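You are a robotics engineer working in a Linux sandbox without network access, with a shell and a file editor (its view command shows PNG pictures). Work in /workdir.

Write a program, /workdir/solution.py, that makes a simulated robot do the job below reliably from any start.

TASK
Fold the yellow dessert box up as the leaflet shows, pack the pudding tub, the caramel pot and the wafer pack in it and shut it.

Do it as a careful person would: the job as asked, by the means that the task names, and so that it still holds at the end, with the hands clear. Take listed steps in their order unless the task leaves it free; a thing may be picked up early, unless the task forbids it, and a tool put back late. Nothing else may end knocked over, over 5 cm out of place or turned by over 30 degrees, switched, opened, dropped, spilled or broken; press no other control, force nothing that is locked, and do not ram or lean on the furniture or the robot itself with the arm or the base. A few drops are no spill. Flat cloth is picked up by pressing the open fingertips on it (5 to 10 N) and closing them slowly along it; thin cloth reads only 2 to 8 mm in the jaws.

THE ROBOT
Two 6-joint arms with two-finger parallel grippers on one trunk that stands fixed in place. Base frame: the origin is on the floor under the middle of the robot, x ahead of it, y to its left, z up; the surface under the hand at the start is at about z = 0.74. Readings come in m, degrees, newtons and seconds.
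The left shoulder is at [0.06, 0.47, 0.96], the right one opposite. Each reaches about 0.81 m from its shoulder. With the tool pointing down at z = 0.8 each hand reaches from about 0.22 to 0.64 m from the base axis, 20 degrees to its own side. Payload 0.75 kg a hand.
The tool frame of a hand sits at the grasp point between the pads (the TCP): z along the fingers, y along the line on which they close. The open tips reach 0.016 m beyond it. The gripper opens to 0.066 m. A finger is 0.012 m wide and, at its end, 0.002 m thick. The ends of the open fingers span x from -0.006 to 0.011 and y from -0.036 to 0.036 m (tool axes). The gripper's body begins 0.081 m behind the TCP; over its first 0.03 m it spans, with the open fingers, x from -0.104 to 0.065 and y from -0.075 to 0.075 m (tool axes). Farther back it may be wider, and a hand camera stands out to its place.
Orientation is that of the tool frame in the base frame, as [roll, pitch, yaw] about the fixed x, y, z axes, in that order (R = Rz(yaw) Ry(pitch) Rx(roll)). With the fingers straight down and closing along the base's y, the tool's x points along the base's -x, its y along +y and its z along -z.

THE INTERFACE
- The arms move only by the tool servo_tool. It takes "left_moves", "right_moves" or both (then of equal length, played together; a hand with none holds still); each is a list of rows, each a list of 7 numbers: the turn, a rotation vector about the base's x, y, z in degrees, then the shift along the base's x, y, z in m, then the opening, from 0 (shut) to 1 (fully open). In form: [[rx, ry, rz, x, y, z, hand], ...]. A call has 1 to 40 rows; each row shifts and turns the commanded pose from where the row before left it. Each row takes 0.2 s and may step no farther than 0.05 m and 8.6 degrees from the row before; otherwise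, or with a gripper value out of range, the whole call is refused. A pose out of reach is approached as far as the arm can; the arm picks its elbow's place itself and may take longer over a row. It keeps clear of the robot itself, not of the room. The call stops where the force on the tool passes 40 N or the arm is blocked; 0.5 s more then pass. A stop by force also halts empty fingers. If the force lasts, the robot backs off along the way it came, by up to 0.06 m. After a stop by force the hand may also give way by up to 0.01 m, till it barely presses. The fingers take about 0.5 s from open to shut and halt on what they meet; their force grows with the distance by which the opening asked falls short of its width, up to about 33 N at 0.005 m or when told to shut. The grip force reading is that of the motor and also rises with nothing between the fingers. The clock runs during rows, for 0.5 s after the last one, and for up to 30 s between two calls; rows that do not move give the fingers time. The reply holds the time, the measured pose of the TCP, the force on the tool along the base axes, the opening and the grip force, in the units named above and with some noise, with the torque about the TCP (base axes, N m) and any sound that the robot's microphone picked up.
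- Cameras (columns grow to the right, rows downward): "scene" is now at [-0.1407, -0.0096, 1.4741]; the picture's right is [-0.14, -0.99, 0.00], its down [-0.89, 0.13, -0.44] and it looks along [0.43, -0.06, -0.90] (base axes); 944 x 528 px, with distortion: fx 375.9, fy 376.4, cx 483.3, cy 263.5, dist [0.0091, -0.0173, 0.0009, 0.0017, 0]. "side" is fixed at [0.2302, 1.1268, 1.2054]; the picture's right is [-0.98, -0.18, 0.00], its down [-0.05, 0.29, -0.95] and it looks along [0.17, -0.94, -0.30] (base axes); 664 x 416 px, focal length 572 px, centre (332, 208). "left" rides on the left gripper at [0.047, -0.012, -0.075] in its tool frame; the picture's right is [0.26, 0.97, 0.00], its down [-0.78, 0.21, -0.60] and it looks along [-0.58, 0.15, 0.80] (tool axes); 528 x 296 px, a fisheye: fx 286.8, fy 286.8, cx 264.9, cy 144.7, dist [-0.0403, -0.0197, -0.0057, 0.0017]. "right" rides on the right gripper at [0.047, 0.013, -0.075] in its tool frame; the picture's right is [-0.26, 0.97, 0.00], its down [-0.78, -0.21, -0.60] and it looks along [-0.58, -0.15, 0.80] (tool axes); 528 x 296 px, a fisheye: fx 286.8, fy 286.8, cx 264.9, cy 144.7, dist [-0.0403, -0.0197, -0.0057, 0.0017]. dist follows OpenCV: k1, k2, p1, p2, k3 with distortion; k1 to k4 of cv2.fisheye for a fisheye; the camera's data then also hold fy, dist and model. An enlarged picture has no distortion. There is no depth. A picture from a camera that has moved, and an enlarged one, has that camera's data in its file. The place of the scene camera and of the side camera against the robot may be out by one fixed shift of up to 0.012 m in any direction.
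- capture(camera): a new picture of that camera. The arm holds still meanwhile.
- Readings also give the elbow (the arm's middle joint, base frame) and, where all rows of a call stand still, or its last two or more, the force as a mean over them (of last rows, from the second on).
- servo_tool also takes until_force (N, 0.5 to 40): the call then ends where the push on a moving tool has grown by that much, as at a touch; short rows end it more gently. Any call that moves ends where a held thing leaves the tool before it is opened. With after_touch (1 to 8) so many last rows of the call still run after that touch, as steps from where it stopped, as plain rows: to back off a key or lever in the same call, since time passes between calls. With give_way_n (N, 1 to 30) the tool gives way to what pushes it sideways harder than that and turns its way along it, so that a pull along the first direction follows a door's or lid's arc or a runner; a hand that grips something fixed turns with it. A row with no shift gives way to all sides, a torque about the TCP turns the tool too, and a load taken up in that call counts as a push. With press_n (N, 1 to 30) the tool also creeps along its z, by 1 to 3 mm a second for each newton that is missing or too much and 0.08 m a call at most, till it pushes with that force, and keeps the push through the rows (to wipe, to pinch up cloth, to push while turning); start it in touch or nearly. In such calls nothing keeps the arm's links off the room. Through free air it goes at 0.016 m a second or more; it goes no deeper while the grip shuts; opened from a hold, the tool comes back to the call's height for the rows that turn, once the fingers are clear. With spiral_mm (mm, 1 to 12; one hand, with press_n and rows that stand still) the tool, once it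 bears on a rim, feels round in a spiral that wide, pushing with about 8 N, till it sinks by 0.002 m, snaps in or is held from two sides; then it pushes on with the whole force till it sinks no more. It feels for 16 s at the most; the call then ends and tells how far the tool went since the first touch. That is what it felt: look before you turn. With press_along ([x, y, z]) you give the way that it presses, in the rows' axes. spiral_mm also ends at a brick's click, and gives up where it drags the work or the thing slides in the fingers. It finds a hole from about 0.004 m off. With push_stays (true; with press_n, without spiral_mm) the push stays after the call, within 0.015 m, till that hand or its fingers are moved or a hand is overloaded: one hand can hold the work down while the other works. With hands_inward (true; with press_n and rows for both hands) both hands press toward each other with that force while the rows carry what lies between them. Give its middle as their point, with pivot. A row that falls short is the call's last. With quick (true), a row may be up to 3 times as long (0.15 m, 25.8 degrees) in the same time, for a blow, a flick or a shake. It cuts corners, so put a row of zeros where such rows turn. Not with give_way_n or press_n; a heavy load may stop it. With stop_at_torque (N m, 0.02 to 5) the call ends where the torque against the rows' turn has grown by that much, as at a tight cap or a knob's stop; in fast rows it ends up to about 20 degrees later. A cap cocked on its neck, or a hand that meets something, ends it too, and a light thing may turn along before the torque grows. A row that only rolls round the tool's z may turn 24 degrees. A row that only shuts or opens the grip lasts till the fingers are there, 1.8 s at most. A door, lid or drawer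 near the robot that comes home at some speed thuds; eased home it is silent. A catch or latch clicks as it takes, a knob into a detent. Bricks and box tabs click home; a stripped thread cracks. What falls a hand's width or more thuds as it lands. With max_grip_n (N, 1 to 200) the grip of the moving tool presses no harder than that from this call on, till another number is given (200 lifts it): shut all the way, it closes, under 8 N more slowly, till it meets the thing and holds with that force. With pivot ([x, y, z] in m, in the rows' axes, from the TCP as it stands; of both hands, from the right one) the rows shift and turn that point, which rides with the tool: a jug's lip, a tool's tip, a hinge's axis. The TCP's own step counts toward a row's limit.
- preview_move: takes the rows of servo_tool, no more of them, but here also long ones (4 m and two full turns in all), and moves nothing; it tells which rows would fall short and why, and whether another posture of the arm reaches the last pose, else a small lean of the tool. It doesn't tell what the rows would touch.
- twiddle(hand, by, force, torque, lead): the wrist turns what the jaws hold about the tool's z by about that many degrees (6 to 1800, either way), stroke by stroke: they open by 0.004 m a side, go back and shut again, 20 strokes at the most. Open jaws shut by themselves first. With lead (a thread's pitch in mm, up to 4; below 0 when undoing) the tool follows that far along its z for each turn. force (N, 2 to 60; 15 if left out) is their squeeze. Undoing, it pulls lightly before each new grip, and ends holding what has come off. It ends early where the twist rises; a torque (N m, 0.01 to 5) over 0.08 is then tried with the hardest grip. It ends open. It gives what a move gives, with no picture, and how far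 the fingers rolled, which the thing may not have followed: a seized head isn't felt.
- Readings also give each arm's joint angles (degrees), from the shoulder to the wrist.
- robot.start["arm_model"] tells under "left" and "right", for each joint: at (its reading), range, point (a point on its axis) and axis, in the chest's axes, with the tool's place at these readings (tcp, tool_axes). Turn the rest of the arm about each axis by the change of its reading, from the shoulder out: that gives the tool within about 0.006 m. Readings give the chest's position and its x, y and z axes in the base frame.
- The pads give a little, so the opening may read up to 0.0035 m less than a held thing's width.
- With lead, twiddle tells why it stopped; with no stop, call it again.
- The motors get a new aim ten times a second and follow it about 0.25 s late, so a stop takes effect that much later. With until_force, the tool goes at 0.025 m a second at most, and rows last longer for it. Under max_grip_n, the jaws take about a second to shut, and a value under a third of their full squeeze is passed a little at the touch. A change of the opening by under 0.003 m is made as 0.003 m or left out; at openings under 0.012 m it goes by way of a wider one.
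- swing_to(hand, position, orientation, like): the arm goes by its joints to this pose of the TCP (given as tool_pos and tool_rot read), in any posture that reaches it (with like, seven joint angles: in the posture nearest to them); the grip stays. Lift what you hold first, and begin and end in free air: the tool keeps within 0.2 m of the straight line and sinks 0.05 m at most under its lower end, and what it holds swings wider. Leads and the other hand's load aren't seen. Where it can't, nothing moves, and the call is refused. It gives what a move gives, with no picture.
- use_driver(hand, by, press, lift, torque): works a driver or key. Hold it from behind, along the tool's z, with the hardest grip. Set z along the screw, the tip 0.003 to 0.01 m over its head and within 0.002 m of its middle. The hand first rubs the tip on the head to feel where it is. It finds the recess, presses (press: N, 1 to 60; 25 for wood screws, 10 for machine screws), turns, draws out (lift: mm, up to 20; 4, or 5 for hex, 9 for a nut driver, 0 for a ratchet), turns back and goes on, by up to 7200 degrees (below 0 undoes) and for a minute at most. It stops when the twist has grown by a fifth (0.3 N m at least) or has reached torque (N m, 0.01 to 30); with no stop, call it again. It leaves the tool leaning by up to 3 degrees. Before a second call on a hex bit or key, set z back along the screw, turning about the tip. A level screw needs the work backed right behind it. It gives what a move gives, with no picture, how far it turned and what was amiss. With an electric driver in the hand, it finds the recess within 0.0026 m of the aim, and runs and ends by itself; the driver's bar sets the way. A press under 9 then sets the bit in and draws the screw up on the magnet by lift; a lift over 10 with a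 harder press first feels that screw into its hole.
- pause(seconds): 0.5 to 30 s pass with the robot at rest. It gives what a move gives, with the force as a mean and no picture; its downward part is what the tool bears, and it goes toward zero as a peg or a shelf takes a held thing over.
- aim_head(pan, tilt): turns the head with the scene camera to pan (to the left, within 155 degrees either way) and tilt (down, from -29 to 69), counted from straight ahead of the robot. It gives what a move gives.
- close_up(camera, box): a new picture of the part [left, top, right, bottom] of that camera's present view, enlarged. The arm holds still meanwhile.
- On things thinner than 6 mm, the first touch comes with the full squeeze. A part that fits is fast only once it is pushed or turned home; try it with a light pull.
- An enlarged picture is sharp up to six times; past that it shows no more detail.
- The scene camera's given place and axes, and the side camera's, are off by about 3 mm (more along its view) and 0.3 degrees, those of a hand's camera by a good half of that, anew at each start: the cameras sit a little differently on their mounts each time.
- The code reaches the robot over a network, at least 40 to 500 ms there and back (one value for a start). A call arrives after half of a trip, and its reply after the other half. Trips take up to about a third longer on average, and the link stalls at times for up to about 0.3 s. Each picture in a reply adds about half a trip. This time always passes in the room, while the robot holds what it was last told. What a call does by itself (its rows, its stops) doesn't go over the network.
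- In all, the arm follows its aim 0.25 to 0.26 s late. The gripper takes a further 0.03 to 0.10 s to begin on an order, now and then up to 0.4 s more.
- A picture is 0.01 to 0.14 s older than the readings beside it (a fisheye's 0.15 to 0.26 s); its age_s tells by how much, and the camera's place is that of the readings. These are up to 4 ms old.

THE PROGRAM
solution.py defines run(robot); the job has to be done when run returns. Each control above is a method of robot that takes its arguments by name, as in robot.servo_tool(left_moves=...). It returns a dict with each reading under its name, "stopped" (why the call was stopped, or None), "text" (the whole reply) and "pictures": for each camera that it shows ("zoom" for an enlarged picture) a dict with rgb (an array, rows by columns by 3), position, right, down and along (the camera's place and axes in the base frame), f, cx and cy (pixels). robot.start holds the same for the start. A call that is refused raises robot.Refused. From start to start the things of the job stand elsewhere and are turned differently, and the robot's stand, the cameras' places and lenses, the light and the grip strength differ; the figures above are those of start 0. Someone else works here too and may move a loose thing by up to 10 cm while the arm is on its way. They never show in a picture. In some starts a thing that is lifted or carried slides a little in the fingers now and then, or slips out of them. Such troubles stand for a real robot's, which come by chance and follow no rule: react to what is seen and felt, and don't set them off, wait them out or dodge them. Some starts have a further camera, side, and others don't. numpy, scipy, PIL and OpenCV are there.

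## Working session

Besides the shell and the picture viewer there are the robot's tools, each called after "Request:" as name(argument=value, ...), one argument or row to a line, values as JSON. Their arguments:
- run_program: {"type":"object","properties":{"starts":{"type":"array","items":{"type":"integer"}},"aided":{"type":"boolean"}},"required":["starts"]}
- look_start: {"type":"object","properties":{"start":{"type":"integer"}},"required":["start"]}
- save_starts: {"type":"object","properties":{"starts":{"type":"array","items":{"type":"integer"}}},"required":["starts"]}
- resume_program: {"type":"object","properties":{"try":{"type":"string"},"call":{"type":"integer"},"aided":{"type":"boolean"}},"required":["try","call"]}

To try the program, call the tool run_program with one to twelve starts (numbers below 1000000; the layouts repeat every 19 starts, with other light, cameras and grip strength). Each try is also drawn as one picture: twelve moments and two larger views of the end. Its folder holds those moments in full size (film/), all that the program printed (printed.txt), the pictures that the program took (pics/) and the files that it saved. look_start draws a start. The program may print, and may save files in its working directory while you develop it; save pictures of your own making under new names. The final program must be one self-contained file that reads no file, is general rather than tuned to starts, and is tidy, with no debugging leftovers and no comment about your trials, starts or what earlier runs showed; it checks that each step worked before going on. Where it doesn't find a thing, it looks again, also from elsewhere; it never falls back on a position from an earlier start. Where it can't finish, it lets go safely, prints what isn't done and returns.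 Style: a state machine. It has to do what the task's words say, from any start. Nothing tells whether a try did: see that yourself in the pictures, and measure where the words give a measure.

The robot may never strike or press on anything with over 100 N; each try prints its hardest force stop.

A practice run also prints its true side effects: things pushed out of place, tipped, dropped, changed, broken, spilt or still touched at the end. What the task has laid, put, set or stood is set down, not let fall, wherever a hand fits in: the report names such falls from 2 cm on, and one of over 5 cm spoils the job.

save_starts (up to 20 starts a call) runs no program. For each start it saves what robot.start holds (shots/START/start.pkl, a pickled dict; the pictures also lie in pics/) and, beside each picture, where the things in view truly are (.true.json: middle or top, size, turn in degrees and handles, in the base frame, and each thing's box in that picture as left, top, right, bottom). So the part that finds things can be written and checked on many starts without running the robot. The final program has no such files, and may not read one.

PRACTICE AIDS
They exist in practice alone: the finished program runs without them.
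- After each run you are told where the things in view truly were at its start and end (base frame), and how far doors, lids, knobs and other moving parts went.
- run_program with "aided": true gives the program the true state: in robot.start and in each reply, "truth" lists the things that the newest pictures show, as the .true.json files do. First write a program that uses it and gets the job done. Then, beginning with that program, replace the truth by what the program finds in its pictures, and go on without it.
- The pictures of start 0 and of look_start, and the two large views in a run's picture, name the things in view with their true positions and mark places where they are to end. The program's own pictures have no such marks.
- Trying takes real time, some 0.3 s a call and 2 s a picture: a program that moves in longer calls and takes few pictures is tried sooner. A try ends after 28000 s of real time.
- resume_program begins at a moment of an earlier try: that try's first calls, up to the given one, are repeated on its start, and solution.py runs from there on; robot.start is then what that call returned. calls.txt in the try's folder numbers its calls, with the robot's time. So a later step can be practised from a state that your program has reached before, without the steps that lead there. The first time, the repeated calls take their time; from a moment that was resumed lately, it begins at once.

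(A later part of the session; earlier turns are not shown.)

```bash
cd /workdir/dev; cat core.py
```

```text
import collections
import contextlib
import copy
import itertools
import re

import cv2
import numpy as np
from scipy.optimize import least_squares
from scipy.spatial import cKDTree
from scipy.spatial.transform import Rotation as Rot

X, Y, Z = np.eye(3)


class Setback(Exception):
    """A step has not gone as planned."""


def unit(v):
    v = np.asarray(v, float)
    return v / np.linalg.norm(v)


def exp_rot(v):
    return cv2.Rodrigues(np.asarray(v, float))[0]


def log_rot(R):
    return Rot.from_matrix(R).as_rotvec()


def turn(axis, degrees):
    return exp_rot(np.radians(degrees) * unit(axis))


def frame(z, y):
    """Tool axes with the fingers along z that close as nearly along y as can be."""
    z = unit(z)
    y = unit(np.asarray(y, float) - z * np.dot(y, z))
    return np.c_[np.cross(y, z), y, z]


def cross(a, b):
    return a[..., [1, 2, 0]] * b[..., [2, 0, 1]] - a[..., [2, 0, 1]] * b[..., [1, 2, 0]]


JOINTS = [0, 1, 3, 4, 5, 6]
STIFFNESS = np.array([43, 265, 227, 10, 37, 10.4])
FRICTION = np.radians([0.18, 0.65, 0.39, 0.14, 0.1, 0.25])
SAG = np.radians([0, -0.17, -0.16, -0.9, -0.5, 0])
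LAG = np.array([0.05, 0, 0, 0.58, 0.08, 0.03])
MOST_TRIM = np.radians([1.2, 1, 1, 3, 2, 3])
FULL_GAP = 0.066
CAMERA_MOUNT = np.array([0.047, 0.0124, -0.0755])


class Chain:
    """Kinematics of one arm."""

    def __init__(self, start, hand):
        model, chest = start['arm_model'][hand], np.array(start['chest position'])
        self.home = np.radians(np.array(model['at'])[JOINTS])
        self.limits = np.radians(np.array(model['range'])[JOINTS])
        self.points = np.array(model['point'])[JOINTS] + chest
        self.axes = np.array([unit(model['axis'][i]) for i in JOINTS])
        self.skews = np.array([np.cross(np.eye(3), a) for a in self.axes])
        self.squares = self.skews @ self.skews
        self.tcp = np.array(model['tcp']) + chest
        self.tool = Rot.from_matrix(np.array(model['tool_axes']).T).as_matrix()

    def mounted(self, shift, tilt):
        """The same arm with its foot a little shifted and tilted."""
        other, R, foot = copy.copy(self), exp_rot([*tilt, 0]), self.points[0]
        other.points, other.tcp = ((p - foot) @ R.T + foot + shift for p in (self.points, self.tcp))
        other.axes, other.tool = self.axes @ R.T, R @ self.tool
        other.skews, other.squares = R @ self.skews @ R.T, R @ self.squares @ R.T
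        return other

    def links(self, q):
        d = (q - self.home)[:, None, None]
        turns = np.eye(3) + np.sin(d) * self.skews + (1 - np.cos(d)) * self.squares
        R, t, points, axes = np.eye(3), np.zeros(3), np.empty((6, 3)), np.empty((6, 3))
        for i in range(6):
            points[i], axes[i] = R @ self.points[i] + t, R @ self.axes[i]
            R = R @ turns[i]
            t = points[i] - R @ self.points[i]
        return R @ self.tcp + t, R @ self.tool, points, axes

    def pose(self, q):
        return self.links(q)[:2]

    def solve(self, p, R, q, rounds=40):
        """Joint angles for a pose, from the guess q on, and the miss that is left."""
        for _ in range(rounds):
            p1, R1, points, axes = self.links(q)
            e = np.concatenate([p - p1, 0.2 * cv2.Rodrigues(R @ R1.T)[0].ravel()])
            if e @ e < 1e-10:
                break
            J = np.vstack([cross(axes, p1 - points).T, 0.2 * axes.T])
            d = np.linalg.solve(J.T @ J + (1e-6 + 0.02 * (e @ e)) * np.eye(6), J.T @ e)
            q = np.clip(q + d * min(1, 0.3 / (np.abs(d).max() + 1e-12)), *self.limits.T)
        return q, np.sqrt(e @ e)

    def posture(self, p, R):
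        """The joint angles for a pose, with the elbow up and the wrist bent down, and the miss."""
        x, y, _ = p - 0.216 * R[:, 2] - self.points[0]
        q = np.r_[np.arctan2(y, x) * self.axes[0, 2], 0.3, 1.3, 0, 1.3, 0]
        _, unrolled, _, axes = self.links(q)
        between = unrolled.T @ R
        q[5] = np.arctan2(between[1, 0] - between[0, 1], between[0, 0] + between[1, 1]) * (axes[5] @ unrolled[:, 2])
        found = self.solve(p, R, q, 100)
        if found[1] > 1e-4:
            found = min(found, self.solve(p, R, found[0] * [1, 1, 1, 1, 1, -1], 100), key=lambda f: f[1])
        return found

    def slack(self, p, R):
        """How much farther than a pose the arm could reach."""
        return 0.6 - np.linalg.norm(p - 0.216 * R[:, 2] - self.points[1])

    def within_reach(self, p, R, spare):
        """The nearest place to p that leaves the arm some slack."""
        return p - max(spare - self.slack(p, R), 0) * unit(p - 0.216 * R[:, 2] - self.points[1])

    def give(self, q, force):
        """How far the motors' aim has to lead to bear the arm's weight and push with a force."""
        p, R, points, axes = self.links(q)
        centres = np.vstack([(points[1:5] + points[2:6]) / 2, p - 0.12 * R[:, 2]])
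        weights = 9.81 * np.array([0.8, 0.32, 0.41, 0.12, 0.6])
        moments = np.array([weights[max(i - 1, 0):] @ (centres[max(i - 1, 0):] - points[i]) for i in range(6)])
        gravity = (cross(moments, -Z) * axes).sum(1)
        return SAG * gravity + (cross(p + 0.016 * R[:, 2] - points, force) * axes).sum(1) / STIFFNESS


def read_pose(reading, hand):
    return np.array(reading[hand + '_tool_pos']), Rot.from_euler('xyz', reading[hand + '_tool_rot'], degrees=True).as_matrix()


class Arm:
    """What one arm has been told, in true poses, and the rows that tell it more."""

    def __init__(self, start, hand):
        self.name = hand
        self.chain = self.nominal = Chain(start, hand)
        self.side = np.sign(self.chain.points[0, 1])
        self.mount = CAMERA_MOUNT * [1, -self.side, 1], read_pose(start, hand)[1].T @ View(start['pictures'][hand]).R
        self.offset, self.errors = np.zeros(6), np.zeros(17)
        self.gap, self.adrift, self.parked, self.load = FULL_GAP, False, False, None
        self.restart(self.chain.home)
        self.told = self.aim()[:2]

    def correct(self, errors):
        """Take on the errors of the six joints, of the foot's place and tilt, and of the camera's place and turn."""
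        self.q, self.offset, self.errors = self.q + errors[:6] - self.offset, errors[:6], errors
        self.chain = self.nominal.mounted(errors[6:9], errors[9:11])
        self.p, self.R = self.chain.pose(self.q)

    def camera(self, read_joints, errors):
        p, R = self.nominal.mounted(errors[6:9], errors[9:11]).pose(read_joints + errors[:6])
        return p + R @ (self.mount[0] + errors[11:14]), R @ exp_rot(errors[14:]) @ self.mount[1]

    def restart(self, q):
        self.q, self.lead, self.trim, self.force = q, np.zeros(6), np.zeros(6), np.zeros(3)
        self.p, self.R = self.chain.pose(q)

    def aim(self, haste=0):
        q = self.q - self.offset + self.chain.give(self.q, self.force) + self.lead + self.trim + haste
        return *self.nominal.pose(q), self.gap

    def row(self, aim, limit):
        """The step from the last aim to the next, if need be in several equal parts."""
        p, R, gap = aim
        step = np.r_[np.degrees(log_rot(R @ self.told[1].T)), p - self.told[0]]
        self.told = p, R
        return step, int(max(np.linalg.norm(step[:3]) / 8.4, np.linalg.norm(step[3:]) / 0.048) / limit) + 1, gap / FULL_GAP

    def aims(self, way, step=0.03, turn_step=7, roll_step=2):
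        states, q = [], self.q
        for point in way:
            p0, R0, f0, g0 = states[-1][1:] if states else (self.p, self.R, self.force, self.gap)
            p1, R1 = np.asarray(point.get('p', p0), float), point.get('R', R0)
            p1, f1, g1 = self.chain.within_reach(p1, R1, 0.009), np.asarray(point.get('force', f0), float), point.get('gap', g0)
            v = log_rot(R1 @ R0.T)
            n = point.get('rows') or int(max(np.linalg.norm(p1 - p0) / point.get('step', step),
                                             np.degrees(np.linalg.norm(v)) / turn_step,
                                             np.linalg.norm(f1 - f0) / 5) - 1e-6) + 1
            n = max(n, round(np.degrees(abs(self.chain.solve(p1, R1, q)[0][3] - q[3])) / roll_step))
            for t in np.arange(1, n + 1) / n:
                p, R = p0 + (p1 - p0) * t, exp_rot(v * t) @ R0
                q, miss = self.chain.solve(p, R, q)
                states.append((q, p, R, f0 + (f1 - f0) * t, g0 + (g1 - g0) * t))
        out, self.path = [], states
        for state, following in zip(states + states[-1:], states[1:] + states[-1:] * 2):
            haste = LAG * (following[0] - self.q) / 0.4
            self.lead = np.clip(self.lead + 4 * (state[0] - self.q), -FRICTION, FRICTION)
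            self.q, self.p, self.R, self.force, self.gap = state
            out.append(self.aim(haste))
        return out


class Rig:
    """Both arms and the cameras."""

    def __init__(self, robot):
        self.robot, self.reading = robot, robot.start
        self.heard = ''
        self.left, self.right = Arm(robot.start, 'left'), Arm(robot.start, 'right')

    def call(self, tool, **arguments):
        try:
            reply = getattr(self.robot, tool)(**arguments)
        except self.robot.Refused as refusal:
            raise Setback(f'{tool} was refused: {refusal}') from None
        if 'left_tool_pos' in reply:
            self.reading = reply
        self.heard += ' '.join(re.findall(r'heard: (.*)', reply['text']))
        return reply

    def joints(self, arm):
        q = np.radians(np.array(self.reading[arm.name + '_joint angles'])[JOINTS])
        return q + arm.offset

    def pose(self, arm):
        return arm.chain.pose(self.joints(arm))

    def gap(self, arm):
        return self.reading[arm.name + '_opening']

    def regain(self, arm):
        """A call that is cut short leaves an arm's aim unknown: tell the arm anew to stay where it is."""
        q = self.joints(arm) - arm.offset + arm.chain.give(self.joints(arm), 0 * Z)
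        arm.told = p, R = arm.nominal.pose(q)
        with contextlib.suppress(Setback):
            self.call('swing_to', hand=arm.name, position=p.tolist(), like=np.insert(np.degrees(q), 2, 0).tolist(),
                      orientation=Rot.from_matrix(R).as_euler('xyz', degrees=True).tolist())
            arm.adrift = False

    def travel(self, arm, first, height=0.1):
        """Waypoints that lead up, across by the joints and down to just over a waypoint."""
        ends = [dict(p=arm.chain.within_reach(p + max(BOARD_TOP + height - p[2], 0) * (Z - R[:, 2]) / (1 - R[2, 2]), R, 0.015), R=R)
                for p, R in ((arm.p, arm.R), (first['p'], first['R']))]
        q0, q1 = arm.chain.solve(ends[0]['p'], arm.R, arm.q)[0], arm.chain.posture(**ends[1])[0]
        n = int(max(np.degrees(np.abs(q1 - q0)) / [6, 6, 8, 8, 10, 10])) + 1
        across = [dict(zip('pR', arm.chain.pose(q0 + (q1 - q0) * t)), rows=1) for t in np.arange(1, n + 1) / n]
        across[-1]['gap'] = first.get('gap', arm.gap)
        return [dict(ends[0], force=np.zeros(3)), *across, first]

    def go(self, arm, first, height=0.1, wait=0):
        arm.trim = np.zeros(6)
        self.move(arm, *self.travel(arm, first, height), quick=True, wait=wait)

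    def play(self, aims, wait=0, **options):
        """Send each arm through its aims, and go on where card has only slid out of the fingers."""
        count, done = max(map(len, aims.values())) + wait, 0
        for arm in aims:
            arm.parked = False
        while done < count:
            rows, index = {arm: [] for arm in aims}, []
            while len(index) < 36 and done < count:
                steps = {arm: arm.row(a[min(done, len(a) - 1)], 3 if options.get('quick') else 1) for arm, a in aims.items()}
                n = max(parts for _, parts, _ in steps.values())
                for arm, (step, _, opening) in steps.items():
                    rows[arm] += [[*(step / n).tolist(), float(opening)]] * n
                index, done = index + [done] * n, done + 1
            reply = self.call('servo_tool', **{arm.name + '_moves': r for arm, r in rows.items()}, **options)
            if reply['stopped'] or 'out of reach' in reply['text']:
                why = reply['stopped'] or 'a pose was out of reach'
                aims = {arm: aims.get(arm, [arm.aim()]) for arm in (self.left, self.right)}
                for arm in aims:
                    arm.adrift = True
                    self.regain(arm)
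                if 'left the tool' not in why or any(arm.load for arm in aims):
                    for arm in aims:
                        arm.restart(self.joints(arm))
                    raise Setback(why.split('(the readings')[0])
                row = re.search(r'row (\d+)', why)
                done = index[min(int(row[1]), len(index)) - 1 if row else -1]

    def together(self, ways, wait=0, **options):
        self.play({arm: arm.aims(way, roll_step=9 if options.get('quick') else 2) for arm, way in ways.items()}, wait, **options)

    def move(self, arm, *way, step=0.03, turn_step=7, wait=0, **options):
        self.play({arm: arm.aims(way, step, turn_step, 9 if options.get('quick') else 2)}, wait, **options)

    def settle(self, *arms, within=0.001, tries=3):
        for _ in range(tries):
            rows = {}
            for arm in arms:
                if np.linalg.norm(self.pose(arm)[0] - arm.p) > within:
                    e = arm.q - self.joints(arm)
                    arm.trim = np.clip(arm.trim + 0.8 * e, -MOST_TRIM, MOST_TRIM)
                    arm.lead = arm.lead + 0.6 * (np.clip(arm.lead + 6 * e, -FRICTION, FRICTION) - arm.lead)
                    rows[arm] = [arm.aim()]
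            if not rows:
                break
            self.play(rows, wait=1)


def tip(side=0, gap=FULL_GAP):
    """The inner edge of a fingertip in the tool frame; side is +1 or -1, or 0 for the point between them."""
    return np.array([0.0025, side * gap / 2, 0.016])


def at(point, R, local=tip(), **more):
    """The waypoint that puts a point of the tool at a place."""
    return dict(p=np.asarray(point, float) - R @ local, R=R, **more)


def leaning(closing, towards=Z, degrees=0):
    """Fingers down, closing along a level direction, with the wrist leaning over toward another."""
    R = frame(-Z, closing)
    return turn(np.cross(Z, towards), degrees) @ R if degrees else R
```

```bash
cd /workdir/dev; cat model.py; cat vision.py
```

```text
TABLE_TOP, BOARD_TOP = 0.74, 0.756
NEAR, FAR = -1, 1


def level_grid(x, y, z):
    return np.stack(np.broadcast_arrays(x[:, None], y[None], z), -1)


def mirrored(half):
    return half + [(-u, v) for u, v in reversed(half)]


def blank():
    """The panels of the flat blank in mm: parent, a point of the crease, the way out from it, outline."""
    panels = {
        'base': (None, None, None, mirrored([(91.5, -66.6), (91.5, 66.6)])),
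        'front': ('base', (0, 66.6), (0, 1), mirrored([(94, 66.6), (94, 114.7)])),
        'rim': ('front', (0, 114.7), (0, 1), mirrored([(89, 114.7), (89, 121.4)])),
        'inner': ('rim', (0, 121.4), (0, 1), mirrored([(89, 121.4), (86, 168), (70, 168), (67, 171), (35, 171), (32, 168)])),
        'back': ('base', (0, -66.6), (0, -1), mirrored([(94, -114.7), (94, -66.6)])),
        'lid': ('back', (0, -114.7), (0, -1), mirrored([(87.3, -238), (87.3, -114.7)])),
        'flap': ('lid', (0, -238), (0, -1), mirrored([(70, -277.4), (82, -238)]))}
    for s in NEAR, FAR:
        for name, parent, crease, out, outline in (
                ('side', 'base', (91.5, 0), (1, 0), [(91.5, -63.3), (139.7, -63.3), (139.7, 63.3), (91.5, 63.3)]),
                ('front ear', ('side', s), (116, 63.3), (0, 1),
                 [(95.3, 63.3), (137.7, 63.3), (137.7, 104), (128, 123.5), (95.3, 123.5)]),
                ('back ear', ('side', s), (116, -63.3), (0, -1),
                 [(95.3, -118), (128, -118), (137.7, -98.5), (137.7, -63.3), (95.3, -63.3)]),
                ('wing', 'lid', (87.1, -176), (1, 0),
                 [(87.1, -231.8), (126.6, -215.5), (126.6, -163.5), (119.2, -149), (111.2, -137), (100.2, -126.2),
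                  (93.5, -122.3), (87.1, -121.5)])):
            panels[name, s] = (parent, (s * crease[0], crease[1]), (s * out[0], out[1]), [(s * u, v) for u, v in outline[::s]])
    return panels


PANELS = blank()
NAMES = list(PANELS)
OUTLINES = [np.array([(u, v, 0) for u, v in PANELS[name][3]]) / 1000 for name in NAMES]
HINGES = {name: (np.array([*crease, 0]) / 1000, np.radians(np.cross([*out, 0], Z)))
          for name, (parent, crease, out, _) in PANELS.items() if parent}


def panel_chart():
    """For each square mm round the blank the number of the panel that lies there, or -1."""
    chart = np.full((640, 320), -1, np.int32)
    for k, name in enumerate(NAMES):
        cv2.fillPoly(chart, [np.int32((np.array(PANELS[name][3]) + (160, 320)) * 16)], k, shift=4)
    return chart


CHART = panel_chart()


def panel_at(uv):
    return CHART[np.clip(uv[..., 1] * 1000 + 320.5, 0, 639).astype(int), np.clip(uv[..., 0] * 1000 + 160.5, 0, 319).astype(int)]


def edge_points(step=5):
    """Points along the cut edges: the panel's number, the place on the blank, the way out, and whether no card lies beyond."""
    found = []
    for k, name in enumerate(NAMES):
        corners = np.array(PANELS[name][3], float)
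        for a, b in zip(corners, np.roll(corners, -1, 0)):
            length = np.linalg.norm(b - a)
            out = np.cross([*(b - a) / length, 0], Z)
            out *= np.sign(out[:2] @ (a - corners.mean(0)))
            n = int(length / step) * (length > 8)
            found += [(k, np.r_[a + (b - a) * (2 + (length - 4) * (i + 0.5) / n) / length, 0] / 1000, out) for i in range(n)]
    panel, place, out = map(np.array, zip(*found))
    beyond = panel_at(place + 0.002 * out)
    parent = np.array([NAMES.index(PANELS[name][0] or name) for name in NAMES])
    cut = (beyond < 0) | ((parent[beyond] != panel) & (parent[panel] != beyond))
    return panel[cut], place[cut], out[cut], ((beyond < 0) & (panel_at(place + 0.006 * out) < 0))[cut]


EDGE_PANEL, EDGE_PLACE, EDGE_OUT, EDGE_OPEN = edge_points()


class Box:
    """Where the blank lies and how far its creases are bent, in degrees."""

    def __init__(self, x, y, yaw, bends=None):
        self.x, self.y, self.yaw = x, y, yaw
        self.bends = {**dict.fromkeys(HINGES, 0), **(bends or {})}

    def bent(self, bends):
        return Box(self.x, self.y, self.yaw, {**self.bends, **bends})

    def places(self, panels=NAMES):
        """The turns and shifts that take panels from the flat blank to where they are."""
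        found = {'base': (turn(Z, self.yaw), np.array([self.x, self.y, BOARD_TOP + 0.0015]))}

        def place(panel):
            if panel not in found:
                (R, t), (crease, axis) = place(PANELS[panel][0]), HINGES[panel]
                turned = R @ exp_rot(axis * self.bends[panel])
                found[panel] = turned, t + (R - turned) @ crease
            return found[panel]

        return [place(panel) for panel in panels]

    def place(self, panel):
        return self.places([panel])[0]

    def corners(self):
        return np.vstack([outline @ R.T + t for outline, (R, t) in zip(OUTLINES, self.places())])

    def surface(self):
        grid = level_grid(np.arange(-0.138, 0.14, 0.006), np.arange(-0.276, 0.17, 0.006), 0)
        return np.vstack([grid[panel_at(grid) == k] @ R.T + t for k, (R, t) in enumerate(self.places())])

    def measure(self, point):
        """A place in mm along the box and over the board."""
        return 1000 * (point - self.at(0, 0)) @ turn(Z, self.yaw)

    def on(self, panel, u, v, w=0):
        """The place of a point of a panel, given in mm; w counts from the middle of the card to its inner face."""
        R, t = self.place(panel)
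        return t + R @ np.array([u, v, w]) / 1000

    def at(self, u, v, height=0):
        return self.on('base', u, v, height - 1.5)

    def along(self, u, v, w=0, panel='base'):
        return self.place(panel)[0] @ np.array([u, v, w], float)

    def outline(self):
        """Points on the outline of the upper face of the flat blank, and the way out from each."""
        R, t = self.place('base')
        return (EDGE_PLACE[EDGE_OPEN] + 0.0015 * Z) @ R.T + t, EDGE_OUT[EDGE_OPEN] @ R.T


class View:
    """One picture with its lens and pose."""

    def __init__(self, picture):
        self.rgb = np.asarray(picture['rgb'], np.float32)
        self.p = np.array(picture['position'], float)
        self.R = Rot.from_matrix(np.array([picture['right'], picture['down'], picture['along']], float).T).as_matrix()
        self.f = np.array([picture['f'], picture.get('fy', picture['f'])], float)
        self.centre = np.array([picture['cx'], picture['cy']], float) - 0.5
        self.dist, self.fisheye = picture.get('dist'), picture.get('model') == 'fisheye'
        self.size = np.array(self.rgb.shape[1::-1])

    def moved(self, p, R):
        other = copy.copy(self)
        other.p, other.R = p, R
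        return other

    def nudged(self, change):
        return self.moved(self.p + change[:3], exp_rot(change[3:]) @ self.R)

    def project(self, points):
        Q = (np.asarray(points) - self.p) @ self.R
        if self.fisheye:
            r = np.hypot(Q[..., :1], Q[..., 1:2]) + 1e-12
            t = np.minimum(np.arctan2(r, Q[..., 2:]), 1.3)
            xy = Q[..., :2] * t * np.polyval([*self.dist[::-1], 1], t * t) / r
        else:
            xy = Q[..., :2] / np.maximum(Q[..., 2:], 1e-3)
            if self.dist is not None:
                k1, k2, p1, p2, k3 = self.dist
                s = np.minimum((xy * xy).sum(-1, keepdims=True), 2.5)
                xy = xy * (1 + s * (k1 + s * (k2 + s * k3)) + 2 * xy @ [[p2], [p1]]) + s * [p2, p1]
        return xy * self.f + self.centre

    def sees(self, pixels, margin=3):
        return ((pixels >= margin) & (pixels <= self.size - 1 - margin)).all(-1)

    def across(self, points, out, along):
        """The pixels of points on edges, and the directions in the picture that cross the edges outward."""
        pixels = self.project(points)
        normal = (self.project(points + 0.001 * along) - pixels)[:, ::-1] * [1, -1]
        normal *= np.sign(((self.project(points + 0.001 * out) - pixels) * normal).sum(1, keepdims=True))
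        return pixels, normal / (np.linalg.norm(normal, axis=1, keepdims=True) + 1e-12)


def sample(image, pixels):
    """The values of an image between its pixels."""
    flat = np.float32(pixels).reshape(-1, 2)
    rows = np.resize(flat, (len(flat) // 1000 + 1, 1000, 2))
    values = cv2.remap(image, rows, None, cv2.INTER_LINEAR, borderMode=cv2.BORDER_REPLICATE)
    return values.reshape(-1, *image.shape[2:])[:len(flat)].reshape(pixels.shape[:-1] + image.shape[2:])


def yellowness(rgb):
    return np.minimum(rgb[..., 0], 1.3 * rgb[..., 1]) - rgb[..., 2]


def is_card(rgb):
    return yellowness(rgb) > 0.45 * rgb[..., 0] + 6


def find_blank(view):
    """The flat blank that best fits the yellow in a picture, or None."""
    x, y, cell = np.arange(0.1, 0.85, 0.004), np.arange(-0.75, 0.65, 0.004), 0.004
    pixels = view.project(level_grid(x, y, BOARD_TOP))
    seen = np.float32(is_card(sample(view.rgb, pixels)) & view.sees(pixels))
    seen, span, best = np.pad(seen, 40), np.arange(-80, 81) * cell, (0, None)
    for yaw in range(-180, 180, 3):
        shape = np.float32(panel_at(level_grid(span, span, 0) @ turn(Z, yaw)) >= 0)
        fit = cv2.matchTemplate(seen, 2 * shape - cv2.dilate(shape, np.ones((9, 9))), cv2.TM_CCORR) / shape.sum()
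        i, j = np.unravel_index(fit.argmax(), fit.shape)
        best = max(best, (fit[i, j], Box(x[0] + (i + 40) * cell, y[0] + (j + 40) * cell, yaw)), key=lambda b: b[0])
    return best[1] if best[0] > 0.7 else None


def outline_edges(view, points, out, reach):
    """Where the picture turns from card to something bright, near each point of an outline."""
    pixels, normal = view.across(points, out, cross(Z, out))
    steps = np.arange(-reach - 3, reach + 3.1, 0.5)
    line = pixels[:, None] + steps[:, None] * normal[:, None]
    yellow, beyond = yellowness(sample(view.rgb, line)), sample(view.rgb, line + 4 * normal[:, None]).max(2)[:, 6:-6]
    inside, drop, slope = yellow[:, 2:-10], yellow[:, 2:-10] - yellow[:, 10:-2], yellow[:, 4:-8] - yellow[:, 8:-4]
    strength = slope * ((drop > 0.55 * inside) & (drop > 30) & (beyond > 0.6 * inside) & view.sees(line[:, 6:-6]))
    i, j = np.arange(len(points)), strength.argmax(1)
    good = (strength[i, j] > 0) & (j > 0) & (j < strength.shape[1] - 1)
    a, b, c = (slope[i, np.clip(j + k, 0, slope.shape[1] - 1)] for k in (-1, 0, 1))
    offset = steps[6 + j] + 0.25 * np.clip((a - c) / np.minimum(a - 2 * b + c, -1e-6), -1, 1)
    return good, (pixels + offset[:, None] * normal)[good], normal[good]


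def sight(view, box, reaches):
    """The pose from which the flat blank looks as in a picture, and the weights of that pose's six parts; or None."""
    points, out = box.outline()
    change, scale = np.zeros(6), np.repeat([0.01, 0.06], 3)
    for reach in reaches:
        good, found, normal = outline_edges(view.nudged(change), points, out, reach)
        if good.sum() < 50:
            return None
        fit = least_squares(lambda c: np.r_[((view.nudged(c).project(points[good]) - found) * normal).sum(1), c / scale * reach / 6],
                            change, loss='cauchy', f_scale=max(0.4, reach / 6), x_scale=scale, xtol=1e-4, ftol=1e-4)
        change = fit.x
    if np.sum(np.abs(fit.fun) < 0.8) < max(50, 0.6 * good.sum()):
        return None
    spread = 0.3 * np.linalg.inv(fit.jac.T @ fit.jac) + np.diag(np.repeat([0.0002, 0.0005], 3) ** 2)
    return view.nudged(change), np.linalg.cholesky(np.linalg.inv(spread)).T


class Calibration:
    """The errors of the scene camera and of both arms, as far as pictures of the flat blank have shown them."""

    HAND = np.r_[np.radians([1.2, 0.8, 0.8, 3, 2.5, 3]), 0.007, 0.007, 0.003, 0.007, 0.007, [0.0015] * 3, [0.0035] * 3]
    SPREAD = np.r_[0.03, 0.03, 0.1, [0.008] * 3, [0.005] * 3, HAND, HAND]
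    PARTS = {'blank': np.arange(3), 'scene': np.arange(3, 9), 'left': np.arange(9, 26), 'right': np.arange(26, 43)}

    def __init__(self):
        self.mean, self.covariance = np.zeros(43), np.eye(43)

    def errors(self, part, x=None):
        return ((self.mean if x is None else x) * self.SPREAD)[self.PARTS[part]]

    def refine(self, box, shots):
        """Take in pictures, each with the arm that took it or None, and tell where the blank lies."""
        origin = box.at(0, 0)

        def posed(arm, view, x):
            """The picture with its pose against the blank as first guessed."""
            view = view.moved(*arm.camera(view.joints, self.errors(arm.name, x))) if arm else view.nudged(self.errors('scene', x))
            shift = self.errors('blank', x)
            back = exp_rot(-shift[2] * Z)
            return view.moved(origin + back @ (view.p - origin - shift * [1, 1, 0]), back @ view.R)

        def misfit(arm, view, seen, weights, x):
            view = posed(arm, view, x)
            return weights @ np.r_[view.p - seen.p, log_rot(view.R @ seen.R.T)]

        x, known, steps = self.mean, np.linalg.inv(self.covariance), 0.01 * np.eye(43)
        for reaches in (40, 28, 18, 10, 5, 3, 3), (12, 6, 4, 3, 3):
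            sights = [(arm, view, *found) for arm, view in shots if (found := sight(posed(arm, view, x), box, reaches))]
            for softness in 300, 30, 10, 5, 5:
                H, g, agreeing = known, known @ (x - self.mean), []
                for one in sights:
                    camera = one[0].name if one[0] else 'scene'
                    e, J = misfit(*one, x), np.zeros((6, 43))
                    for i in *self.PARTS['blank'], *self.PARTS[camera]:
                        J[:, i] = (misfit(*one, x + steps[i]) - e) / 0.01
                    weight = 1 / (1 + e @ e / softness ** 2)
                    H, g = H + weight * J.T @ J, g + weight * J.T @ e
                    agreeing += [camera] * int(e @ e < 8 ** 2)
                x = x - np.linalg.solve(H, g)
        if 'scene' not in agreeing or min(agreeing.count('left'), agreeing.count('right')) < 4:
            raise Setback('the pictures of the blank do not agree')
        self.mean[3:], self.covariance[3:, 3:] = x[3:], np.linalg.inv(H)[3:, 3:]
        self.log = [round(float(np.linalg.norm(misfit(*one, x))), 1) for one in sights]  # DEV
        shift = self.errors('blank', x)
        return Box(box.x + shift[0], box.y + shift[1], box.yaw + np.degrees(shift[2]))


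def viewpoints(arm, box, view, count=8):
    """Poses, unlike each other, from which a hand's camera sees much of the blank."""
    points, side, found = box.outline()[0], arm.side, []
    for yaw, (towards, lean), v in itertools.product(range(0, 360, 30), ((Z, 0), (side * Y, 22), (side * Y, 45), (-X, 25), (side * Y - X, 35)),
                                                     (90, -10, -120)):
        R = leaning(turn(Z, yaw) @ Y, towards, lean)
        axes = R @ arm.mount[1]
        gaze = unit(axes[:, 2] - 0.2 * axes[:, 1])
        eye = box.at(0, v) - 0.25 * gaze
        p = eye - R @ arm.mount[0]
        wrist = p - 0.216 * R[:, 2]
        if p[2] < BOARD_TOP + 0.085 or min(p[0], wrist[0]) < 0.27 or max(p[0], wrist[0]) > box.x + 0.1:
            continue
        if arm.chain.slack(p, R) > 0.015 and view.sees(view.moved(eye, axes).project(points)).sum() > 110:
            q, miss = arm.chain.posture(p, R)
            if miss < 1e-4 and abs(q[3]) < 1.5 and 0.4 < q[4] < 2.1 and abs(q[5]) < 2.9:
                found.append((q, dict(p=p, R=R)))
    chosen = found[:1]
    while len(chosen) < min(count, len(found)):
        chosen.append(max(found, key=lambda f: min(np.linalg.norm((f[0] - c[0]) * [2, 2, 2, 2, 2, 0.7]) for c in chosen)))
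    return [pose for _, pose in sorted(chosen, key=lambda c: c[0][5])]


def edge_field(view, blur):
    """The strength and the doubled direction of the picture's edges; strong and faint ones count nearly alike."""
    image = cv2.GaussianBlur(np.log(view.rgb + 20), (0, 0), 1.1)
    gx, gy = (cv2.Sobel(image, cv2.CV_32F, *d, scale=1 / 8) for d in ((1, 0), (0, 1)))
    xx, xy, yy = (gx * gx).sum(2), (gx * gy).sum(2), (gy * gy).sum(2)
    strength = np.sqrt(xx + yy) + 1e-6
    field = np.dstack([xx - yy, 2 * xy]) / (strength * (strength + 0.012))[..., None]
    return cv2.GaussianBlur(field, (0, 0), blur)


def edge_strength(view, field, points, along):
    """How clearly a picture shows edges that run along these directions through these points."""
    pixels = view.project(points)
    dx, dy = np.moveaxis(view.project(points + 0.001 * along / np.linalg.norm(along, axis=-1, keepdims=True)) - pixels, -1, 0)
    across = (sample(field, pixels) * np.stack([dy * dy - dx * dx, -2 * dx * dy], -1)).sum(-1) / (dx * dx + dy * dy + 1e-12)
    return across * view.sees(pixels)


def climb(score, x, steps):
    """Go on to the best of the neighbouring points for as long as one is better; score takes many points at once."""
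    moves = np.array(list(itertools.product((0, -1, 1), repeat=len(x)))) * steps
    for _ in range(12):
        scores = score(x + moves)
        x = x + moves[scores.argmax()]
        if not scores.argmax():
            break
    return scores.max(), x


def ring(radius):
    a = np.arange(24) * np.pi / 12
    return radius * np.c_[np.cos(a), np.sin(a)]


def oblong(length, width, parts):
    corners = np.array([[1, 1], [-1, 1], [-1, -1], [1, -1]]) * [length / 2, width / 2]
    return np.vstack([np.linspace(a, b, round(parts * np.linalg.norm(b - a) / length), endpoint=False)
                      for a, b in zip(corners, np.roll(corners, -1, 0))])


class Solid:
    """A convex thing with a flat top, and points along its edges with the two faces that meet there."""

    def __init__(self, outline, taper, height, coloured):
        self.outline, self.taper, self.height, self.coloured = outline, taper, height, coloured
        self.radius, self.width = np.linalg.norm(outline, axis=1).max(), np.ptp(outline[:, 1])
        self.round = self.width > 1.99 * self.radius
        up = np.tile(Z, (len(outline), 1))
        top, bottom = np.c_[outline, up[:, 2] * height / 2], np.c_[outline * taper, -up[:, 2] * height / 2]
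        along = np.roll(top, -1, 0) - top
        side = np.cross(along, top - bottom)
        edges = [(top + along / 2, along, up, side), (bottom + taper * along / 2, along, -up, side)]
        edges += [(bottom + t * (top - bottom), top - bottom, side, np.roll(side, 1, 0)) for t in np.linspace(0.1, 0.9, 6)]
        self.places, self.along, *self.faces = map(np.vstack, zip(*edges))
        self.on_rim = np.arange(len(self.places)) < 2 * len(outline)

    def stance(self, lying):
        """How it is turned when it stands or lies, and how high its middle is then."""
        tip = np.arctan2(self.radius * (1 - self.taper), self.height)
        return (turn(Y, 90 - np.degrees(tip)), self.radius * (1 + self.taper) / 2 * np.cos(tip)) if lying else (np.eye(3), self.height / 2)

    def surface(self, place):
        stance, lift = self.stance(place.lying)
        points = np.vstack([self.places * [k, k, 1] for k in (1, 0.7, 0.3)])
        return points @ (turn(Z, place.yaw) @ stance).T + place.foot + lift * Z

    def match(self, view, field, centres, turns):
        """How well the picture's edges bear out each of these poses, from 0 to 1."""
        eye = np.einsum('ni,nij->nj', view.p - centres, turns)
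        a, b = (eye @ face.T > (face * self.places).sum(1) for face in self.faces)
        n, k = np.nonzero((a != b) | (a & self.on_rim))
        points, along = (np.einsum('nij,nj->ni', turns[n], v[k]) for v in (self.places, self.along))
        return np.bincount(n, edge_strength(view, field, points + centres[n], along), len(centres)) / np.bincount(n, None, len(centres))


def is_teal(rgb):
    return np.minimum(rgb[..., 1], 1.6 * rgb[..., 2]) > 1.2 * rgb[..., 0] + 4


def is_brown(rgb):
    return (rgb[..., 0] > 1.5 * rgb[..., 1] + 4) & (rgb[..., 0] > 1.8 * rgb[..., 2])


def is_pale(rgb):
    return rgb.min(-1) > np.maximum(0.62 * rgb.max(-1), 65)


BOARD_HALF = np.array([0.165, 0.4])
BOARD = Solid(oblong(*2 * BOARD_HALF, 12), 1, BOARD_TOP - TABLE_TOP, is_pale)
GOODS = {'wafer pack': Solid(oblong(0.07, 0.04, 10), 1, 0.032, is_teal),
         'caramel pot': Solid(ring(0.02), 0.77, 0.033, is_brown),
         'pudding tub': Solid(ring(0.027), 0.82, 0.033, is_pale)}
Place = collections.namedtuple('Place', 'foot yaw lying score')


def find_solid(view, solid, xs, ys, yaws, floor, lying=False):
    """The place, among those of a grid and near them, where a thing fits a picture best; floor gives the height under a point."""
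    stance, lift = solid.stance(lying)
    cell, yaw_step = xs[1] - xs[0], yaws[1] - yaws[0] if len(yaws) > 1 else 0

    def feet(poses):
        return np.c_[poses[:, :2], floor(poses[:, :2])]

    def score(field):
        return lambda poses: solid.match(view, field, feet(poses) + lift * Z, Rot.from_rotvec(poses[:, 2:] * Z, degrees=True).as_matrix() @ stance)

    grid = level_grid(xs, ys, 0).reshape(-1, 3)
    centres = feet(grid) + lift * Z
    pixels, scale = view.project(centres), view.f[0] / np.linalg.norm(centres.mean(0) - view.p)
    coloured = cv2.GaussianBlur(np.float32(solid.coloured(view.rgb)), (0, 0), 0.007 * scale)
    grid = grid[view.sees(pixels) & ((sample(coloured, pixels) > 0.3) | (solid is BOARD))]
    if not len(grid):
        return Place(None, 0, lying, 0)
    coarse, middling, fine = (score(edge_field(view, blur)) for blur in (0.5 * cell * scale, 0.25 * cell * scale, 0.7))
    poses = np.vstack([grid + yaw * Z for yaw in yaws])
    scores, found = np.concatenate([coarse(part) for part in np.array_split(poses, len(poses) // 3000 + 1)]), []
    for _ in range(6):
        x = poses[scores.argmax()]
        scores[np.abs(poses - x)[:, :2].max(1) < 1.5 * cell] = -1
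        for stage, part in (middling, 0.5), (fine, 0.25), (fine, 0.1):
            best, x = climb(stage, x, part * np.array([cell, cell, yaw_step]))
        found.append(Place(feet(x[None])[0], x[2], lying, best))
    return max(found, key=lambda place: place.score)


class Likeness:
    """How well a shape of the box explains the yellow faces and the dark cut edges in a picture."""

    def __init__(self, view):
        self.view, self.scale = view, view.f[0] / np.linalg.norm(view.p - [0.42, -0.1, BOARD_TOP]) / 1000
        rgb = cv2.GaussianBlur(view.rgb, (0, 0), 0.6)
        card = np.clip((yellowness(rgb) / (rgb[..., 0] + 12) - 0.38) / 0.2, -1, 1)
        self.card = cv2.resize(card * np.clip((rgb[..., 0] - 35) / 40, 0, 1), None, fx=0.5, fy=0.5, interpolation=cv2.INTER_AREA)
        around = cv2.morphologyEx(rgb[..., 0], cv2.MORPH_CLOSE, np.ones((int(2.5 * self.scale) * 2 + 1,) * 2))
        dark = np.maximum((around - rgb[..., 0]) / (around + 40) - 0.06, 0)
        self.dark = {blur: cv2.GaussianBlur(dark, (0, 0), blur * self.scale) * blur for blur in (1.2, 2.5)}

    def cover(self, places):
        mask = np.zeros(self.card.shape, np.uint8)
        faces = [outline @ R.T + t + 0.0015 * R[:, 2] * np.sign((self.view.p - t) @ R[:, 2]) for outline, (R, t) in zip(OUTLINES, places)]
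        pixels = np.int32((self.view.project(np.vstack(faces)) - 0.5) * 8 + 0.5)
        for corners in np.split(pixels, np.cumsum([len(face) for face in faces])[:-1]):
            cv2.fillPoly(mask, [corners], 1, shift=4)
        return mask

    def score(self, box, blur):
        """The area in square mm that speaks for this shape."""
        places = box.places()
        R, t = map(np.array, zip(*places))
        points = np.einsum('nij,nj->ni', R[EDGE_PANEL], EDGE_PLACE) + t[EDGE_PANEL]
        facing = np.einsum('nij,nj->ni', R[EDGE_PANEL], EDGE_OUT) @ unit(self.view.p - box.at(0, -60))
        points, facing = points[facing > 0.1], facing[facing > 0.1]
        local, eye = (points - t[:, None]) @ R, (self.view.p - t[:, None]) @ R
        share = local[..., 2:] / (local[..., 2:] - eye[..., 2:] + 1e-9)
        behind = (local[..., 2] * np.sign(eye[..., 2]) < -0.001) & (panel_at(local + share * (eye - local)) == np.arange(len(R))[:, None])
        dark = sample(self.dark[blur], self.view.project(points))
        return (self.card * self.cover(places)).sum() * 4 / self.scale ** 2 + 60 * (dark * np.minimum(facing, 0.5) * 2) @ ~behind.any(0)

    def misfit(self, box):
        """The share of the yellow near the box that lies outside this shape, and of the shape that is not yellow."""
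        cover = self.cover(box.places())
        near = cv2.dilate(cover, np.ones((int(15 * self.scale),) * 2))
        return np.array([((self.card > 0.5) & (near > cover)).sum(), ((self.card < -0.5) & (cover > 0)).sum()]) / max(cover.sum(), 1)


def fit_box(view, box, creases):
    """The place of the box, and the bends of these creases, that best explain a picture; and the misfit."""
    likeness, guess = Likeness(view), np.array([1000 * box.x, 1000 * box.y, 2 * box.yaw, *(box.bends[c] / 1.5 for c in creases)])
    random, single = np.random.default_rng(0), np.eye(len(guess))
    least = np.array([-20 * ('ear' in c[0]) - 8 * (c == 'flap') for c in creases])
    moves = list(single) + [(single[3 + creases.index(PANELS[c][0])] - k * single[3 + i]) for i, c in enumerate(creases)
                            if PANELS[c][0] in creases and c in ('rim', 'inner', 'lid', 'flap') for k in (1, 2)]

    def shape(x):
        return Box(x[0] / 1000, x[1] / 1000, x[2] / 2, {**box.bends, **dict(zip(creases, 1.5 * x[3:]))})

    def value(x, blur):
        return likeness.score(shape(x), blur) - np.abs(x - guess).sum() - 100 * np.maximum(least - x[3:], 0).sum()

    def scan(x, blur):
        for i in range(3, len(x)):
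            x = max([x, *(x + (np.arange(0, 90, 3.0) - x[i])[:, None] * single[i])], key=lambda y: value(y, blur))
        return x

    def improve(x, blur, steps, moves=moves):
        best = value(x, blur)
        for step in steps:
            for _ in range(8):
                before = best
                for move, sign in itertools.product(moves, (1, -1)):
                    while (tried := value(x + sign * step * move, blur)) > best:
                        best, x = tried, x + sign * step * move
                if best < before + 2:
                    break
        return x

    found = []
    for share in 1, 0.55, 1.2:
        x = improve(np.r_[guess[:3], share * guess[3:]], 2.5, (16, 6, 3), single[:3])
        found.append(improve(improve(scan(improve(x, 2.5, (8, 3)), 2.5), 2.5, (3,)), 1.2, (1.5,)))
    for _ in range(10):
        x = max(found, key=lambda x: value(x, 1.2)) + random.normal(size=len(guess)) * np.r_[3, 3, 3, [12] * len(creases)]
        found.append(improve(improve(x, 2.5, (8, 3)), 1.2, (1.5,)))
    x = improve(scan(max(found, key=lambda x: value(x, 1.2)), 1.2), 1.2, (1.5, 0.7, 0.35))
    return shape(x), likeness.misfit(shape(x))


def lid_is_flush(view, box):
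    """Whether a lid that is sunk between the walls explains a picture better than one that is a little ajar."""
    likeness = Likeness(view)

    def score(ajar):
        bends, place = {**box.bends, 'back': 87.5, 'lid': 93.5 - ajar, 'flap': 86 + ajar}, np.array([box.x, box.y, box.yaw])
        for step in 1, 0.4:
            best, place = climb(lambda places: np.array([likeness.score(Box(*p, bends), 1.2) for p in places]),
                                place, step * np.array([0.001, 0.001, 0.5]))
        return best

    return score(0) > max(score(5), score(9), score(14))
```

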